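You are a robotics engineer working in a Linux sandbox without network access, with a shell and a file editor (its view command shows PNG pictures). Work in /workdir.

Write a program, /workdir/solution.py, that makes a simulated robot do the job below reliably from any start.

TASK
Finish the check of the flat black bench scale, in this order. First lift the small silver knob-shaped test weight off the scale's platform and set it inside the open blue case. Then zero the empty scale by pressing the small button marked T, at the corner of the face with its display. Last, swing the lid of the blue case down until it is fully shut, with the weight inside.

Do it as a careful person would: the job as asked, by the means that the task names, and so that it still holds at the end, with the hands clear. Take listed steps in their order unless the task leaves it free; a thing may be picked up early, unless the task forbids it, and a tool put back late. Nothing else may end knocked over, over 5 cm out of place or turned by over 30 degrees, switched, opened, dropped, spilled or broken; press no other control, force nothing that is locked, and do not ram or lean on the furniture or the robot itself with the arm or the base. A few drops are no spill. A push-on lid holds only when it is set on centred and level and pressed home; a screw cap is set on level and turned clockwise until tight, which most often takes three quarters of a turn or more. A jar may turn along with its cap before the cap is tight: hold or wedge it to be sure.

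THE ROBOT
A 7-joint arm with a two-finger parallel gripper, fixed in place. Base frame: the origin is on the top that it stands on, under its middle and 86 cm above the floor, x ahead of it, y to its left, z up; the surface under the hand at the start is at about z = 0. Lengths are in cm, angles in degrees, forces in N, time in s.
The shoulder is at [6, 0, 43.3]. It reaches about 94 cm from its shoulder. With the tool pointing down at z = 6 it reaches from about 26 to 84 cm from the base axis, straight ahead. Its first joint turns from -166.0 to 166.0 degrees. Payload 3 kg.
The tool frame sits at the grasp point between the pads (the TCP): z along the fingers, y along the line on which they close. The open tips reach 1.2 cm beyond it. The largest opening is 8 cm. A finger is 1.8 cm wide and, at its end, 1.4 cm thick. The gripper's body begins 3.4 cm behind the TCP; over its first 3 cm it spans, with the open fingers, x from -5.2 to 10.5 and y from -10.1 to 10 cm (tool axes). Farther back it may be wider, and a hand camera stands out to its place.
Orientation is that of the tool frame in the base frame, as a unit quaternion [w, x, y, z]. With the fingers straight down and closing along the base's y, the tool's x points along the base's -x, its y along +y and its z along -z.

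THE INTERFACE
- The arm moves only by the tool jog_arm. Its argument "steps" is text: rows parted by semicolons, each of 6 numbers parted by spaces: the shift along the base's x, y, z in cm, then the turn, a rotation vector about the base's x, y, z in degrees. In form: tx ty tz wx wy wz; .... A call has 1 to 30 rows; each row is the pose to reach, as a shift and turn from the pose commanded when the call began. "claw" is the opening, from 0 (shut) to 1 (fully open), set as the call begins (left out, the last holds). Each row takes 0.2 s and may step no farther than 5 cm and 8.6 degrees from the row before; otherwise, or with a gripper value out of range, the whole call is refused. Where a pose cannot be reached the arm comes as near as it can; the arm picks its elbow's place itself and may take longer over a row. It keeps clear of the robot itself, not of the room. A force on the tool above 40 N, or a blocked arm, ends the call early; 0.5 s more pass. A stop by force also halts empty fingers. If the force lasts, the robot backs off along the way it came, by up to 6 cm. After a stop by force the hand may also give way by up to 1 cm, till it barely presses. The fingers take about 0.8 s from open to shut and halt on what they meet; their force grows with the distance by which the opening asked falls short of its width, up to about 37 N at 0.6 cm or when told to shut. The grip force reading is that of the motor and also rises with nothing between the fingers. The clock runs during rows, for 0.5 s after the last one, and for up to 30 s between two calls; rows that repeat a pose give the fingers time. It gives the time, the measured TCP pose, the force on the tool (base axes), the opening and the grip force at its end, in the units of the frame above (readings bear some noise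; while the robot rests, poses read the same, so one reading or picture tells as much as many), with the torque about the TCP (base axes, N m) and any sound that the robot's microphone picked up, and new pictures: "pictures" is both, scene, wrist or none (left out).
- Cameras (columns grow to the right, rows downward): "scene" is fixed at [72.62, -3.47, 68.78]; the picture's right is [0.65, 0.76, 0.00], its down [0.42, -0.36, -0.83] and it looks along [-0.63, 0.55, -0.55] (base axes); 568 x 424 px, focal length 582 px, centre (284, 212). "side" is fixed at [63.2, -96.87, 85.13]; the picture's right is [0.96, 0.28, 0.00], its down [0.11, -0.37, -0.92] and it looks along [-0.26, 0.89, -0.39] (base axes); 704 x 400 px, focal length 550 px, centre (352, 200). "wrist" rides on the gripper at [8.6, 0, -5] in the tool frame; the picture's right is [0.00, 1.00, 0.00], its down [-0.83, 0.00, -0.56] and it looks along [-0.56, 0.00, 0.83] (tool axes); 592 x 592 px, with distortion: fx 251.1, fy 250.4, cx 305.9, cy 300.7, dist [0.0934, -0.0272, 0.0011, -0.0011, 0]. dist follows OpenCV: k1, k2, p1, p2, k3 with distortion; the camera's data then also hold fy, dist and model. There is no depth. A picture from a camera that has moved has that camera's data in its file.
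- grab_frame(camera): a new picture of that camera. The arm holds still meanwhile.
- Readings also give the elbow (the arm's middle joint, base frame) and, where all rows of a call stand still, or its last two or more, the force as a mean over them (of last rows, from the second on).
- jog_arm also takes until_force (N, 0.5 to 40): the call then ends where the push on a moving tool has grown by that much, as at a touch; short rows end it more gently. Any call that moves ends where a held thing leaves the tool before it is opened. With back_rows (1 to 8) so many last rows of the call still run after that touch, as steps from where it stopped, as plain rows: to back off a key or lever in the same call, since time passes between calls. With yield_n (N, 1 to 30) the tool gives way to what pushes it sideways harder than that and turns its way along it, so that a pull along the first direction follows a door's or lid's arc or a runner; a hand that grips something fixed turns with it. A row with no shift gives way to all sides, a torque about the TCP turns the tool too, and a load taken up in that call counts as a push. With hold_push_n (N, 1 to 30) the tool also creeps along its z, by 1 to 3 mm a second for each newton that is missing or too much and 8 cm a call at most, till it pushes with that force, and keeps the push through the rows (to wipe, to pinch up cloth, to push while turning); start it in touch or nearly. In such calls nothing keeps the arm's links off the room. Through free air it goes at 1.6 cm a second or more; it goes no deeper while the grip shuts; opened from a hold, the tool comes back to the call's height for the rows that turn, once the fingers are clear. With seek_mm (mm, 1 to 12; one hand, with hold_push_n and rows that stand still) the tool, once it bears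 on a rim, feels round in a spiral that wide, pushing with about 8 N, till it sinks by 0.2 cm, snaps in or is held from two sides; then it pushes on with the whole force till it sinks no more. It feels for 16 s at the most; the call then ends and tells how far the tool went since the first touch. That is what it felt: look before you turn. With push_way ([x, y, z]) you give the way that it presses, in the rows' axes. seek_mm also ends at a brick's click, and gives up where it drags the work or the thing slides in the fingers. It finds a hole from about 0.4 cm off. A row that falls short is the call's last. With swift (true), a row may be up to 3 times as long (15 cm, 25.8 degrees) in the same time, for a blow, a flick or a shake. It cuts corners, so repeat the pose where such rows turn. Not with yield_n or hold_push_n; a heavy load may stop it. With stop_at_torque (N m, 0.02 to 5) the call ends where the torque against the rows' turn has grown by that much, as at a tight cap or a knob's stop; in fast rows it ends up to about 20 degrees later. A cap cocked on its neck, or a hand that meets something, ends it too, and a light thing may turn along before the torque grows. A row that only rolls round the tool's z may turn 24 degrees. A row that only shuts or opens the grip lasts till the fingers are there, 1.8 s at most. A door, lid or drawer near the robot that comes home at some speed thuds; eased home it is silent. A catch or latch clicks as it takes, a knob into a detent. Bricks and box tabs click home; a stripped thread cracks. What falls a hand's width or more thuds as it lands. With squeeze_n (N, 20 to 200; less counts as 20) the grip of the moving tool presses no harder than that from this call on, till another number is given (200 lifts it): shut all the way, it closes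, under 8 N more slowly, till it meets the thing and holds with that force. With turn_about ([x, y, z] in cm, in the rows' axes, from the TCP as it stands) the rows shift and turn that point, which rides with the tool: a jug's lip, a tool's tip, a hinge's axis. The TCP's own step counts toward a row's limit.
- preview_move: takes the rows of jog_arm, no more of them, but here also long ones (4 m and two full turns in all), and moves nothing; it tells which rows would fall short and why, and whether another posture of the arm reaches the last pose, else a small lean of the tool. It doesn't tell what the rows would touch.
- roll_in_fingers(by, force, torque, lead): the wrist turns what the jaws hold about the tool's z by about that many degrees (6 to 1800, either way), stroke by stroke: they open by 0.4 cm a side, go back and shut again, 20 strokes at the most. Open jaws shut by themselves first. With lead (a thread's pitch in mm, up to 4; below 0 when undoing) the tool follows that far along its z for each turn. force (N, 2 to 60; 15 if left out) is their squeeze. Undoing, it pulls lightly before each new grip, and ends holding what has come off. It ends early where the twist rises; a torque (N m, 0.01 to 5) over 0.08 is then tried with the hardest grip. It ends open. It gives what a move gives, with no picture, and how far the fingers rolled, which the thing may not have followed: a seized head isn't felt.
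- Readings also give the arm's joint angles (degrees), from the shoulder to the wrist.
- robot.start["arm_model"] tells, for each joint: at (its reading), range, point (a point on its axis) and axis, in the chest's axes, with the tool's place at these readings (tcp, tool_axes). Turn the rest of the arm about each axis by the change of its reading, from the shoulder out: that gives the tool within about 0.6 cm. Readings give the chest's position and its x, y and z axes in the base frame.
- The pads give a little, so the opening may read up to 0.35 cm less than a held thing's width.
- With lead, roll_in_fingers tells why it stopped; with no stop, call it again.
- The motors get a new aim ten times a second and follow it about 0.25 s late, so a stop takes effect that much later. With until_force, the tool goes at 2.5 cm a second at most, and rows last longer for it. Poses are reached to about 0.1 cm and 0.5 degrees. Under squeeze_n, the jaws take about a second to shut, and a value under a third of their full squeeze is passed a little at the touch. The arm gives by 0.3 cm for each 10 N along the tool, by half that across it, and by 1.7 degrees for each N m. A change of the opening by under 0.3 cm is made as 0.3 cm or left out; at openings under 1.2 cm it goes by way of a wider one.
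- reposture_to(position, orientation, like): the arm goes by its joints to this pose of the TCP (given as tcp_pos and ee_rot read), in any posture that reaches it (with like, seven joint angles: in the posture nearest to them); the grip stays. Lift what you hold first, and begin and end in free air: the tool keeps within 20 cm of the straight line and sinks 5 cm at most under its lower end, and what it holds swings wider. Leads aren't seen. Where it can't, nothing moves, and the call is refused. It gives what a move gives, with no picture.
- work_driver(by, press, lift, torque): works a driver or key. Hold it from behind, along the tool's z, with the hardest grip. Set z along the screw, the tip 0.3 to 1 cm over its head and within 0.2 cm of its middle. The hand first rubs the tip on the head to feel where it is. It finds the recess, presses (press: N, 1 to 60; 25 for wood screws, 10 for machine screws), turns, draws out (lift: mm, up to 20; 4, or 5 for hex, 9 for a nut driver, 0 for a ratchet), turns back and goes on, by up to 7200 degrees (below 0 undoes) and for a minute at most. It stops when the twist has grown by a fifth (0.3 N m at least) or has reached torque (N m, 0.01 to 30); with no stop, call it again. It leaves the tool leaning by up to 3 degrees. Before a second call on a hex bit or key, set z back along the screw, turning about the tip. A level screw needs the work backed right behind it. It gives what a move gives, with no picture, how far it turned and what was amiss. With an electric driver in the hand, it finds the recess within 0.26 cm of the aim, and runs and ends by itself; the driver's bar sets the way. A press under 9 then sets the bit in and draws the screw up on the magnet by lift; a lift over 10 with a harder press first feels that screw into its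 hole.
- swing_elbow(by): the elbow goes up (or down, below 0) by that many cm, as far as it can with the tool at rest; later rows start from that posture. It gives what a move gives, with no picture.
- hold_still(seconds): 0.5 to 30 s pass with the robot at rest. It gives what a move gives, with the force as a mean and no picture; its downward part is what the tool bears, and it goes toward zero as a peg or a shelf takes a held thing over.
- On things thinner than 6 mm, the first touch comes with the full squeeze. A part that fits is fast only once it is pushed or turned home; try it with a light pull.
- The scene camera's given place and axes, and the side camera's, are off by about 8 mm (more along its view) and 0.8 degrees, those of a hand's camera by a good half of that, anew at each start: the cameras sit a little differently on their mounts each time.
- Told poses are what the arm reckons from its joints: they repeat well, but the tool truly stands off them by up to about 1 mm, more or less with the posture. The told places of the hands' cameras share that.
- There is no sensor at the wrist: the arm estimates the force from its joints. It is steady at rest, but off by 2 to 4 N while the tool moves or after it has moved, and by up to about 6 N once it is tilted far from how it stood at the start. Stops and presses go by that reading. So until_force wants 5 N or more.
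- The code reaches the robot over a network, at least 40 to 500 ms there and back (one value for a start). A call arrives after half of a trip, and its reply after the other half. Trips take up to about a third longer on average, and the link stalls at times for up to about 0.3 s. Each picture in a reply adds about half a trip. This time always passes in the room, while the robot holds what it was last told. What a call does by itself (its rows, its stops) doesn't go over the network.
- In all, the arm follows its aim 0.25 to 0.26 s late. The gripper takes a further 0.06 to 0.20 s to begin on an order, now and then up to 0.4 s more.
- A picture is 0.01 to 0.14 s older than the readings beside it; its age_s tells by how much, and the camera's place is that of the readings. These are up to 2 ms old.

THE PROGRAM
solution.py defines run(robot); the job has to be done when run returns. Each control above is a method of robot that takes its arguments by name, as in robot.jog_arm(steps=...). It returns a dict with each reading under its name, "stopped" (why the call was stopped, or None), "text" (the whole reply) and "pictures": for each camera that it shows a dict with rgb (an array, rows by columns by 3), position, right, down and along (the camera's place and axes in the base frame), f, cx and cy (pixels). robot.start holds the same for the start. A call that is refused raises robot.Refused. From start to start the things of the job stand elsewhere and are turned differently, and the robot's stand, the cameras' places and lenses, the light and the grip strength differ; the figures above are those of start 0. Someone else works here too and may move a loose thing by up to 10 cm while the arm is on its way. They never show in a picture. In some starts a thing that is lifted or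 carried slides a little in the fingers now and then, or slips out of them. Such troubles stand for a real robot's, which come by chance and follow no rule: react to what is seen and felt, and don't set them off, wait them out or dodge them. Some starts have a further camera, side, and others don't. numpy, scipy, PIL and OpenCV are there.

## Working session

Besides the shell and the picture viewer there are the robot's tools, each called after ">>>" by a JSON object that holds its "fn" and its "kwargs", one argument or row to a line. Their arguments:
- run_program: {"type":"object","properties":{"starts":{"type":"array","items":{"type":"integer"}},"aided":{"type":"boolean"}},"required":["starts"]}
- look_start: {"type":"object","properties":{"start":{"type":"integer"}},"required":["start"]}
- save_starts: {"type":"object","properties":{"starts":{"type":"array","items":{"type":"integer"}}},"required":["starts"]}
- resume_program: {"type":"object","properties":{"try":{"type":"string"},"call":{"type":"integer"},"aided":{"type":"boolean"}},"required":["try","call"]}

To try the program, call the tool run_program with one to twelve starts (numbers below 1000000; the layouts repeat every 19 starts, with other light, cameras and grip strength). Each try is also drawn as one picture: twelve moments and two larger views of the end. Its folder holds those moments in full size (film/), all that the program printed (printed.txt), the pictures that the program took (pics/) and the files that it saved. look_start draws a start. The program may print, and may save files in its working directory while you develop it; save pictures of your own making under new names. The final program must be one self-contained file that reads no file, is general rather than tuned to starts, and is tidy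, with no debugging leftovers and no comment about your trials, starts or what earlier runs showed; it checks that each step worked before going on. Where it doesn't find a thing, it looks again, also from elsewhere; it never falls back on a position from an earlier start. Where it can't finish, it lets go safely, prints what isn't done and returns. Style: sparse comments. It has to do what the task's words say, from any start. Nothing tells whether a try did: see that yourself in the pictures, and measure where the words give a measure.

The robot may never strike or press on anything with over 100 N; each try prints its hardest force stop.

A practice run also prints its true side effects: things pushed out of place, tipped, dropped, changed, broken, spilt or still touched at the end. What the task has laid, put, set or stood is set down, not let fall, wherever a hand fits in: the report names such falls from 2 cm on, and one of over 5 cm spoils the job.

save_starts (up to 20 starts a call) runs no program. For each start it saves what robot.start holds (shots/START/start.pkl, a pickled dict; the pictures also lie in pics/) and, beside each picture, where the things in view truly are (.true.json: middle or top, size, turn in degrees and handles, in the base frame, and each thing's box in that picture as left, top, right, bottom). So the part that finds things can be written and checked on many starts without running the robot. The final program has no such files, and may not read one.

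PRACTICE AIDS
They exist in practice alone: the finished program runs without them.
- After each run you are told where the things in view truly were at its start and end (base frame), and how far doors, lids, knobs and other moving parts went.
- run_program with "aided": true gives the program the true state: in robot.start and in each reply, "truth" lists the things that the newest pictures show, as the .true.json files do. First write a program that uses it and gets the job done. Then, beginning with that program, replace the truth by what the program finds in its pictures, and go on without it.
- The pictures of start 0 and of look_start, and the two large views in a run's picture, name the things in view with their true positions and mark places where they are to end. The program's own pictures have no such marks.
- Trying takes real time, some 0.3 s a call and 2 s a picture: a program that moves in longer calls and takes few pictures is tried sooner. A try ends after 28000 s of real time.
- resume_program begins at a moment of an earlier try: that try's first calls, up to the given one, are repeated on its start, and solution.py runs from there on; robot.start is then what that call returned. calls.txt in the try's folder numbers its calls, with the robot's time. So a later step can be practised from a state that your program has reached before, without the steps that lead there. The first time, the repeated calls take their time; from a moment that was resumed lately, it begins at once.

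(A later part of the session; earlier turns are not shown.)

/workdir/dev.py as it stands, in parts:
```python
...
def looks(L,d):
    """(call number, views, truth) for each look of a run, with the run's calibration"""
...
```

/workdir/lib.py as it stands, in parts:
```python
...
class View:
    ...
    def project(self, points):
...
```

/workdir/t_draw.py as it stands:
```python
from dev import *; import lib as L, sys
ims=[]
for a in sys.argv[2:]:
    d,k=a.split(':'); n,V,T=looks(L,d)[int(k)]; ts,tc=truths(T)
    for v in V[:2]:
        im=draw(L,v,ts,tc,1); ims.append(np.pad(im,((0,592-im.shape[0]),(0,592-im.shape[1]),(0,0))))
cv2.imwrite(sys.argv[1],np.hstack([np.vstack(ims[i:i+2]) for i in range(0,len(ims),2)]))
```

>>> {"fn": "run_program", "kwargs": {
  "starts": [14,15,16,17,18,19,21,23,25,28],
  "aided": true
}}

```text
start 14: the program ran to its end; ended at 111 s after 34 calls; force stops 0; side effects: none; picture: runs/007_start14/film.png
truly, at the start (base frame, cm): cabinet knob middle [21.1, 40.9, 3.2], turned 41.0 degrees; lunch box top [31.9, 62.2, 0.4], turned 116.0 degrees; tint scale tare button middle [25.4, 38.0, 1.9], slid to -0.0 (shut 0.0, open 0.2); lunch box lid middle [21.9, 57.2, 11.0], turned to 105.0 degrees (shut 0.0, open 105.0); electrical tape roll middle [28.3, 28.3, 1.0], turned -135.0 degrees
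truly, at the end (base frame, cm): cabinet knob middle [21.1, 40.9, 3.2], turned 41.0 degrees; lunch box top [31.9, 62.2, 0.4], turned 116.0 degrees; tint scale tare button middle [25.4, 38.0, 1.9], slid to -0.0 (shut 0.0, open 0.2); lunch box lid middle [21.9, 57.2, 11.0], turned to 105.0 degrees (shut 0.0, open 105.0); tint scale middle [15.4, 40.2, 0.9], turned 45.0 degrees; lunch box middle [31.9, 62.2, 2.2], turned 116.0 degrees; electrical tape roll middle [28.3, 28.3, 1.0], turned -135.0 degrees
truly, parts that move: tint scale tare button slides from 0 (shut) to 2 (open) mm: -0 at the start, -0 to -0 on the way, -0 at the end; lunch box lid turns from 0 (shut) to 105 (open) degrees: 105 at the start, 105 to 105 on the way, 105 at the end
CRASH Traceback (most recent call last):
  File "solution.py", line 1134, in run
    _run(_Spy(robot))
    ~~~~^^^^^^^^^^^^^
  File "solution.py", line 1145, in _run
    views = job.survey(); foot = job.find_weight(views)
  File "solution.py", line 994, in survey
    raise Unfinished("the scale and the open case were not both found")
<run_path>.Unfinished: the scale and the open case were not both found

start 15: the program ran to its end; ended at 70 s after 25 calls; force stops 0; side effects: cabinet knob was let fall 4 cm into its place; picture: runs/007_start15/film.png
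truly, at the start (base frame, cm): cabinet knob middle [19.5, 37.8, 3.2], turned -131.0 degrees; lunch box top [39.9, 52.6, 0.4], turned 26.0 degrees; tint scale tare button middle [25.4, 38.0, 1.9], slid to -0.0 (shut 0.0, open 0.2); lunch box lid middle [35.0, 62.7, 11.0], turned to 105.0 degrees (shut 0.0, open 105.0); electrical tape roll middle [28.3, 28.3, 1.0], turned -135.0 degrees
truly, at the end (base frame, cm): cabinet knob middle [31.8, 42.7, 1.2], turned -117.0 degrees; lunch box top [39.9, 52.6, 0.4], turned 26.0 degrees; tint scale tare button middle [25.4, 38.0, 1.9], slid to -0.0 (shut 0.0, open 0.2); lunch box lid middle [35.0, 62.7, 11.0], turned to 105.0 degrees (shut 0.0, open 105.0); tint scale middle [15.4, 40.2, 0.9], turned 45.0 degrees; lunch box middle [39.9, 52.6, 2.2], turned 26.0 degrees; electrical tape roll middle [28.3, 28.3, 1.0], turned -135.0 degrees
truly, parts that move: tint scale tare button slides from 0 (shut) to 2 (open) mm: -0 at the start, -0 to -0 on the way, -0 at the end; lunch box lid turns from 0 (shut) to 105 (open) degrees: 105 at the start, 105 to 105 on the way, 105 at the end

start 16: the program ran to its end; ended at 93 s after 24 calls; force stops 0; side effects: cabinet knob was let fall 5 cm into its place; picture: runs/007_start16/film.png
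truly, at the start (base frame, cm): cabinet knob middle [21.7, 42.1, 3.2], turned -53.0 degrees; lunch box top [45.3, 47.0, 0.4], turned 136.0 degrees; tint scale tare button middle [28.9, 34.5, 1.9], slid to -0.0 (shut 0.0, open 0.2); lunch box lid middle [37.6, 39.0, 11.0], turned to 105.0 degrees (shut 0.0, open 105.0); tint scale middle [19.0, 36.7, 0.9], turned 45.0 degrees
truly, at the end (base frame, cm): cabinet knob middle [41.9, 53.4, 1.6], turned 148.0 degrees; lunch box top [45.3, 47.1, 0.4], turned 136.0 degrees; tint scale tare button middle [28.9, 34.5, 1.9], slid to -0.0 (shut 0.0, open 0.2); lunch box lid middle [37.6, 39.0, 11.0], turned to 105.0 degrees (shut 0.0, open 105.0); tint scale middle [19.0, 36.7, 0.9], turned 45.0 degrees; electrical tape roll middle [31.8, 24.8, 1.0], turned -135.0 degrees; lunch box middle [45.3, 47.1, 2.2], turned 136.0 degrees
truly, parts that move: tint scale tare button slides from 0 (shut) to 2 (open) mm: -0 at the start, -0 to -0 on the way, -0 at the end; lunch box lid turns from 0 (shut) to 105 (open) degrees: 105 at the start, 105 to 105 on the way, 105 at the end

start 17: the program ran to its end; ended at 66 s after 23 calls; force stops 0; side effects: cabinet knob was let fall 3 cm into its place; picture: runs/007_start17/film.png
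truly, at the start (base frame, cm): cabinet knob middle [20.9, 29.9, 3.2], turned 172.0 degrees; lunch box top [47.9, 42.5, 0.4], turned 23.0 degrees; tint scale tare button middle [28.9, 34.5, 1.9], slid to -0.0 (shut 0.0, open 0.2); lunch box lid middle [43.5, 52.8, 11.0], turned to 105.0 degrees (shut 0.0, open 105.0); electrical tape roll middle [31.8, 24.7, 1.0], turned -135.0 degrees; lunch box middle [47.9, 42.5, 2.2], turned 23.0 degrees; tint scale middle [19.0, 36.6, 0.9], turned 45.0 degrees
truly, at the end (base frame, cm): cabinet knob middle [31.5, 34.8, 3.2], turned -169.0 degrees; lunch box top [47.9, 42.5, 0.4], turned 23.0 degrees; tint scale tare button middle [28.9, 34.5, 1.9], slid to -0.0 (shut 0.0, open 0.2); lunch box lid middle [43.5, 52.8, 11.0], turned to 105.0 degrees (shut 0.0, open 105.0); tint scale middle [19.0, 36.6, 0.9], turned 45.0 degrees; electrical tape roll middle [31.8, 24.7, 1.0], turned -135.0 degrees; lunch box middle [47.9, 42.5, 2.2], turned 23.0 degrees
truly, parts that move: tint scale tare button slides from 0 (shut) to 2 (open) mm: -0 at the start, -0 to -0 on the way, -0 at the end; lunch box lid turns from 0 (shut) to 105 (open) degrees: 105 at the start, 105 to 105 on the way, 105 at the end

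start 18: the program ran to its end; ended at 89 s after 26 calls; force stops 0; side effects: cabinet knob was let fall 5 cm into its place; picture: runs/007_start18/film.png
truly, at the start (base frame, cm): cabinet knob middle [18.5, 35.6, 3.2], turned 147.0 degrees; lunch box top [24.5, 60.7, 0.4], turned 152.0 degrees; tint scale tare button middle [25.4, 30.9, 1.9], slid to -0.0 (shut 0.0, open 0.2); lunch box lid middle [19.3, 50.9, 11.0], turned to 105.0 degrees (shut 0.0, open 105.0)
truly, at the end (base frame, cm): cabinet knob middle [38.6, 40.0, 1.4], turned 43.0 degrees; lunch box top [24.5, 60.7, 0.4], turned 152.0 degrees; tint scale tare button middle [25.4, 30.9, 1.9], slid to -0.0 (shut 0.0, open 0.2); lunch box lid middle [19.3, 50.9, 11.0], turned to 105.0 degrees (shut 0.0, open 105.0); tint scale middle [15.4, 33.1, 0.9], turned 45.0 degrees; lunch box middle [24.5, 60.7, 2.2], turned 152.0 degrees; electrical tape roll middle [28.3, 21.2, 1.0], turned -135.0 degrees
truly, parts that move: tint scale tare button slides from 0 (shut) to 2 (open) mm: -0 at the start, -0 to -0 on the way, -0 at the end; lunch box lid turns from 0 (shut) to 105 (open) degrees: 105 at the start, 105 to 105 on the way, 105 at the end

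start 19: the program ran to its end; ended at 101 s after 32 calls; force stops 0; side effects: none; picture: runs/007_start19/film.png
truly, at the start (base frame, cm): cabinet knob middle [7.8, 45.7, 3.2], turned 87.0 degrees; lunch box top [33.4, 58.3, 0.4], turned 97.0 degrees; tint scale tare button middle [25.4, 38.0, 1.9], slid to -0.0 (shut 0.0, open 0.2); lunch box lid middle [22.3, 56.9, 11.0], turned to 105.0 degrees (shut 0.0, open 105.0); electrical tape roll middle [28.3, 28.3, 1.0], turned -135.0 degrees; lunch box middle [33.4, 58.3, 2.2], turned 97.0 degrees
truly, at the end (base frame, cm): cabinet knob middle [7.8, 45.7, 3.2], turned 87.0 degrees; lunch box top [33.4, 58.3, 0.4], turned 97.0 degrees; tint scale tare button middle [25.4, 38.0, 1.9], slid to -0.0 (shut 0.0, open 0.2); lunch box lid middle [22.3, 56.9, 11.0], turned to 105.0 degrees (shut 0.0, open 105.0); tint scale middle [15.4, 40.2, 0.9], turned 45.0 degrees; lunch box middle [33.4, 58.3, 2.2], turned 97.0 degrees; electrical tape roll middle [28.3, 28.3, 1.0], turned -135.0 degrees
truly, parts that move: tint scale tare button slides from 0 (shut) to 2 (open) mm: -0 at the start, -0 to -0 on the way, -0 at the end; lunch box lid turns from 0 (shut) to 105 (open) degrees: 105 at the start, 105 to 105 on the way, 105 at the end
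CRASH Traceback (most recent call last):
  File "solution.py", line 1134, in run
    _run(_Spy(robot))
    ~~~~^^^^^^^^^^^^^
  File "solution.py", line 1145, in _run
    views = job.survey(); foot = job.find_weight(views)
  File "solution.py", line 994, in survey
    raise Unfinished("the scale and the open case were not both found")
<run_path>.Unfinished: the scale and the open case were not both found

start 21: the program ran to its end; ended at 75 s after 23 calls; force stops 0; side effects: knob nickel was dropped, not set down; cabinet knob was let fall 5 cm into its place; picture: runs/007_start21/film.png
truly, at the start (base frame, cm): cabinet knob middle [19.8, 31.4, 3.2], turned -51.0 degrees; lunch box top [39.5, 47.9, 0.4], turned 47.0 degrees; tint scale tare button middle [25.4, 30.9, 1.9], slid to -0.0 (shut 0.0, open 0.2); lunch box lid middle [31.4, 55.6, 11.0], turned to 105.0 degrees (shut 0.0, open 105.0); tint scale middle [15.4, 33.1, 0.9], turned 45.0 degrees; lunch box middle [39.5, 47.9, 2.2], turned 47.0 degrees
truly, at the end (base frame, cm): cabinet knob middle [28.4, 38.2, 1.4], turned -29.0 degrees; lunch box top [39.5, 47.9, 0.4], turned 47.0 degrees; tint scale tare button middle [25.4, 30.9, 1.9], slid to -0.0 (shut 0.0, open 0.2); lunch box lid middle [31.4, 55.6, 11.0], turned to 105.0 degrees (shut 0.0, open 105.0); tint scale middle [15.4, 33.1, 0.9], turned 45.0 degrees; lunch box middle [39.5, 47.9, 2.2], turned 47.0 degrees; electrical tape roll middle [28.3, 21.2, 1.0], turned -135.0 degrees
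truly, parts that move: tint scale tare button slides from 0 (shut) to 2 (open) mm: -0 at the start, -0 to -0 on the way, -0 at the end; lunch box lid turns from 0 (shut) to 105 (open) degrees: 105 at the start, 105 to 105 on the way, 105 at the end

start 23: the program ran to its end; ended at 79 s after 23 calls; force stops 0; side effects: cabinet knob was let fall 3 cm into its place; picture: runs/007_start23/film.png
truly, at the start (base frame, cm): cabinet knob middle [20.4, 44.9, 3.2], turned 10.0 degrees; lunch box top [28.4, 62.9, 0.4], turned -107.0 degrees; tint scale tare button middle [25.4, 38.0, 1.9], slid to -0.0 (shut 0.0, open 0.2); lunch box lid middle [39.1, 59.7, 11.0], turned to 105.0 degrees (shut 0.0, open 105.0); electrical tape roll middle [28.3, 28.3, 1.0], turned -135.0 degrees; tint scale middle [15.4, 40.2, 0.9], turned 45.0 degrees
truly, at the end (base frame, cm): cabinet knob middle [19.4, 53.5, 1.4], turned 91.0 degrees; lunch box top [28.4, 62.9, 0.4], turned -107.0 degrees; tint scale tare button middle [25.4, 38.0, 1.9], slid to -0.0 (shut 0.0, open 0.2); lunch box lid middle [39.1, 59.7, 11.0], turned to 105.0 degrees (shut 0.0, open 105.0); tint scale middle [15.4, 40.2, 0.9], turned 45.0 degrees; lunch box middle [28.4, 62.9, 2.2], turned -107.0 degrees; electrical tape roll middle [28.3, 28.3, 1.0], turned -135.0 degrees
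truly, parts that move: tint scale tare button slides from 0 (shut) to 2 (open) mm: -0 at the start, -0 to -0 on the way, -0 at the end; lunch box lid turns from 0 (shut) to 105 (open) degrees: 105 at the start, 105 to 105 on the way, 105 at the end

start 25: the program ran to its end; ended at 72 s after 23 calls; force stops 0; side effects: cabinet knob was let fall 3 cm into its place; picture: runs/007_start25/film.png
truly, at the start (base frame, cm): cabinet knob middle [14.4, 36.5, 3.2], turned 53.0 degrees; lunch box top [39.4, 53.1, 0.4], turned 135.0 degrees; tint scale tare button middle [25.4, 38.0, 1.9], slid to -0.0 (shut 0.0, open 0.2); lunch box lid middle [31.5, 45.2, 11.0], turned to 105.0 degrees (shut 0.0, open 105.0); tint scale middle [15.4, 40.2, 0.9], turned 45.0 degrees; electrical tape roll middle [28.3, 28.3, 1.0], turned -135.0 degrees
truly, at the end (base frame, cm): cabinet knob middle [14.4, 52.5, 3.2], turned 105.0 degrees; lunch box top [39.4, 53.1, 0.4], turned 135.0 degrees; tint scale tare button middle [25.4, 38.0, 1.9], slid to -0.0 (shut 0.0, open 0.2); lunch box lid middle [31.5, 45.2, 11.0], turned to 105.0 degrees (shut 0.0, open 105.0); tint scale middle [15.4, 40.2, 0.9], turned 45.0 degrees; lunch box middle [39.4, 53.1, 2.2], turned 135.0 degrees; electrical tape roll middle [28.3, 28.3, 1.0], turned -135.0 degrees
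truly, parts that move: tint scale tare button slides from 0 (shut) to 2 (open) mm: -0 at the start, -0 to -0 on the way, -0 at the end; lunch box lid turns from 0 (shut) to 105 (open) degrees: 105 at the start, 105 to 105 on the way, 105 at the end

start 28: the program ran to its end; ended at 85 s after 24 calls; force stops 0; side effects: cabinet knob was let fall 3 cm into its place; picture: runs/007_start28/film.png
truly, at the start (base frame, cm): cabinet knob middle [8.6, 37.3, 3.2], turned -66.0 degrees; lunch box top [43.7, 48.4, 0.4], turned -40.0 degrees; tint scale tare button middle [25.4, 38.0, 1.9], slid to -0.0 (shut 0.0, open 0.2); lunch box lid middle [50.8, 57.0, 11.0], turned to 105.0 degrees (shut 0.0, open 105.0); tint scale middle [15.4, 40.2, 0.9], turned 45.0 degrees; electrical tape roll middle [28.3, 28.3, 1.0], turned -135.0 degrees
truly, at the end (base frame, cm): cabinet knob middle [38.1, 50.7, 1.6], turned 78.0 degrees; lunch box top [43.7, 48.4, 0.4], turned -40.0 degrees; tint scale tare button middle [25.4, 38.0, 1.9], slid to -0.0 (shut 0.0, open 0.2); lunch box lid middle [50.8, 57.0, 11.0], turned to 105.0 degrees (shut 0.0, open 105.0); tint scale middle [15.4, 40.2, 0.9], turned 45.0 degrees; electrical tape roll middle [28.3, 28.3, 1.0], turned -135.0 degrees; lunch box middle [43.7, 48.4, 2.2], turned -40.0 degrees
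truly, parts that move: tint scale tare button slides from 0 (shut) to 2 (open) mm: -0 at the start, -0 to -0 on the way, -0 at the end; lunch box lid turns from 0 (shut) to 105 (open) degrees: 105 at the start, 105 to 105 on the way, 105 at the end
```

```bash
cd /workdir && grep -h "^identify" runs/007_start{14,19}/debug.txt | cut -c1-130; grep -h "^identify" runs/007_start{15,16,17,18,21,23,25,28}/debug.txt | cut -c1-110; for s in 15 16 17 18 21 23 25 28; do grep "TRUE cabinet" runs/007_start$s/debug.txt | tail -1;  done; grep -h "claw=0.75" runs/007_start*/debug.txt | grep " 5 claw" | cut -c1-200
cat > t_pics.py <<'E'
from dev import *; import lib as L, sys
ims=[]
for d in sys.argv[2:]:
    K=looks(L,d)[-4:]; k=np.array(K[-1][2]['cabinet knob']['centre']); row=[]
    for v in [V[[v.name for v in V].index('wrist')] for _,V,_ in K]+[v for v in K[2][1] if v.name!='wrist']:
        u=v.project(k); r=v.focal[0]/np.linalg.norm(v.origin-k)*5
        if not np.isfinite(u).all(): u=np.zeros(2)
        M=np.array([[110/r,0,110-u[0]*110/r],[0,110/r,110-u[1]*110/r]])
        row.append(cv2.warpAffine(np.uint8(np.clip(v.rgb[:,:,::-1]*1.3*(.6+.4*v.free[...,None]),0,255)),M,(220,220),flags=cv2.INTER_CUBIC))
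    ims.append(np.hstack(row))
cv2.imwrite(sys.argv[1],np.vstack(ims))
E
python t_pics.py v/a.png runs/007_start{15,16,17,18,21,23,25,28}; python t_draw.py v/b.png runs/007_start14:1 runs/007_start14:3 runs/007_start19:2
```

```text
identify [18.56 37.95 44.92] [ 32.38  62.52 116.52 104.5 ] {'scale': 0.47, 'case': 0.9} {'scene': [-0.07, 0.05, -0.21, 0.21, 0.38,
identify [  12.8    42.76 -135.5 ] [ 31.97  62.08 115.91 104.9 ] {'scale': 0.48, 'case': 0.92} {'scene': [-0.42, 0.15, -0.56, 0.1,
identify [  13.13   43.04 -134.81] [ 31.82  62.7  116.27 105.44] {'scale': 0.39, 'case': 0.76} {'scene': [-0.09, -0.02, 0.01, 0.16
identify [  12.86   42.71 -135.22] [ 31.98  62.08 116.26 104.68] {'scale': 0.5, 'case': 0.97} {'scene': [0.0, 0.49, -0.48, -0.02, 
identify [  12.17   43.38 -135.15] [ 31.84  62.15 116.31 104.53] {'scale': 0.44, 'case': 0.95} {'scene': [0.15, 2.83, 0.06, -1.07,
identify [18.77 37.12 44.88] [ 34.02  57.9   97.02 105.59] {'scale': 0.46, 'case': 0.95} {'scene': [-0.35, -0.25, -1.07, -0.33, -0
identify [17.85 37.74 44.97] [ 33.37  58.2   97.1  104.65] {'scale': 0.46, 'case': 0.94} {'scene': [-0.25, -1.48, -0.59, 0.03, -0.
identify [18.33 38.13 45.67] [ 33.27  58.23  97.45 104.79] {'scale': 0.33, 'case': 0.7} {'scene': [-0.19, -2.02, -0.71, 0.75, -0.8
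identify [17.87 37.71 45.  ] [ 33.33  58.2   97.13 104.83] {'scale': 0.46, 'case': 0.96} {'scene': [-0.33, -1.22, -0.53, -0.09, -0
identify [18.08 37.56 44.92] [ 33.38  58.21  97.09 104.93] {'scale': 0.41, 'case': 0.97} {'scene': [-0.3, -0.45, -0.59, -0.46, -0.
identify [14.39 39.73 45.46] [ 39.04  51.94  25.65 104.93] {'scale': 0.92, 'case': 0.86} {'scene': [-0.15, 0.0
identify [15.21 40.23 44.77] [ 39.79  52.34  25.59 105.04] {'scale': 0.93, 'case': 0.85} {'scene': [-0.02, 1.2
identify [17.91 37.92 44.7 ] [ 44.88  47.51 135.39 104.4 ] {'scale': 0.8, 'case': 0.88} {'scene': [0.05, -0.03
identify [18.46 37.2  44.7 ] [ 45.36  46.98 135.76 104.74] {'scale': 0.68, 'case': 0.98} {'scene': [-0.06, 0.2
identify [18.32 36.84 45.57] [ 47.36  42.62  23.42 104.51] {'scale': 0.94, 'case': 0.93} {'scene': [0.02, -0.1
identify [18.84 36.54 45.47] [ 47.87  42.42 383.32 105.97] {'scale': 0.73, 'case': 0.75} {'scene': [-0.34, 0.3
identify [14.64 33.04 45.16] [ 23.95  60.61 151.67 104.92] {'scale': 0.95, 'case': 0.96} {'scene': [-0.05, 0.5
identify [15.12 33.31 44.87] [ 24.63  60.79 151.72 104.92] {'scale': 0.81, 'case': 0.89} {'scene': [0.08, 0.55
identify [14.64 33.45 45.07] [ 39.01  47.85  46.27 106.21] {'scale': 0.93, 'case': 0.92} {'scene': [0.46, 1.82
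identify [15.23 33.19 44.93] [ 39.51  47.7   46.49 105.05] {'scale': 0.93, 'case': 0.87} {'scene': [0.63, 2.06
identify [15.75 40.76 43.34] [ 28.76  62.97 253.16 105.77] {'scale': 0.6, 'case': 0.75} {'scene': [-1.43, 0.21
identify [15.3  40.3  44.71] [ 28.48  62.82 253.41 105.47] {'scale': 0.87, 'case': 0.91} {'scene': [-1.5, 0.67
identify [14.97 40.37 45.02] [ 39.12  53.19 135.52 105.17] {'scale': 0.93, 'case': 0.93} {'scene': [0.31, -0.1
identify [15.26 40.29 44.95] [ 39.44  53.08 135.39 105.05] {'scale': 0.84, 'case': 0.97} {'scene': [0.49, -0.2
identify [15.03 40.08 44.66] [ 43.34  47.92 320.   105.62] {'scale': 0.95, 'case': 0.85} {'scene': [0.37, 2.37
identify [15.28 40.46 44.74] [ 43.64  48.32 319.96 105.61] {'scale': 0.94, 'case': 0.86} {'scene': [0.93, 1.9,
      TRUE cabinet knob ([31.8, 42.7, 1.2], None, 115, -117.0)
      TRUE cabinet knob ([41.9, 53.4, 1.6], None, 115, 148.0)
      TRUE cabinet knob ([31.5, 34.8, 3.2], None, 0, -169.0)
      TRUE cabinet knob ([38.6, 40.0, 1.4], None, 0, 43.0)
      TRUE cabinet knob ([28.4, 38.2, 1.4], None, 0, -29.0)
      TRUE cabinet knob ([19.4, 53.5, 1.4], None, 0, 91.0)
      TRUE cabinet knob ([14.4, 52.5, 3.2], None, 0, 105.0)
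      TRUE cabinet knob ([38.1, 50.7, 1.6], None, 117, 78.0)
  #16 jog_arm 58.10 5 claw=0.75 [30.83, 45.87, 7.81] 6.05 F [0.9, 0.7, -0.1] [ 53  37   6 128 -14  15 -40] 
  #15 jog_arm 73.20 5 claw=0.75 [39.22, 54.35, 7.78] 5.98 F [0.4, 1.2, 1.2] [59 51 -1 96  8 41 22] 
  #14 jog_arm 53.60 5 claw=0.75 [31.48, 34.69, 7.73] 6.05 F [-2.7, 0.3, 0.6] [ 47  31   3 144 -18   5 -40] 
  #16 jog_arm 67.70 5 claw=0.75 [38.45, 40.18, 7.8] 6.05 F [-0.6, -0.9, 0.1] [ 62  38  -8 127  42  20  59] 
  #14 jog_arm 58.80 5 claw=0.75 [28.37, 38.26, 7.71] 5.95 F [-1.0, -0.5, 0.2] [ 58  32   1 143  -6   5 -48] 
  #14 jog_arm 62.50 5 claw=0.75 [24.02, 52.78, 7.78] 5.98 F [-0.6, 0.0, 0.7] [ 77  40  -5 121   9  20  28] 
  #14 jog_arm 58.80 5 claw=0.75 [14.34, 52.68, 7.74] 6.00 F [1.5, -0.4, 1.5] [ 75  39   5 122 -21  26 -28] 
  #15 jog_arm 68.40 5 claw=0.75 [36.72, 46.19, 7.76] 5.95 F [-0.1, -1.5, -1.4] [ 52  40   4 122  -6  18 -13] 
```

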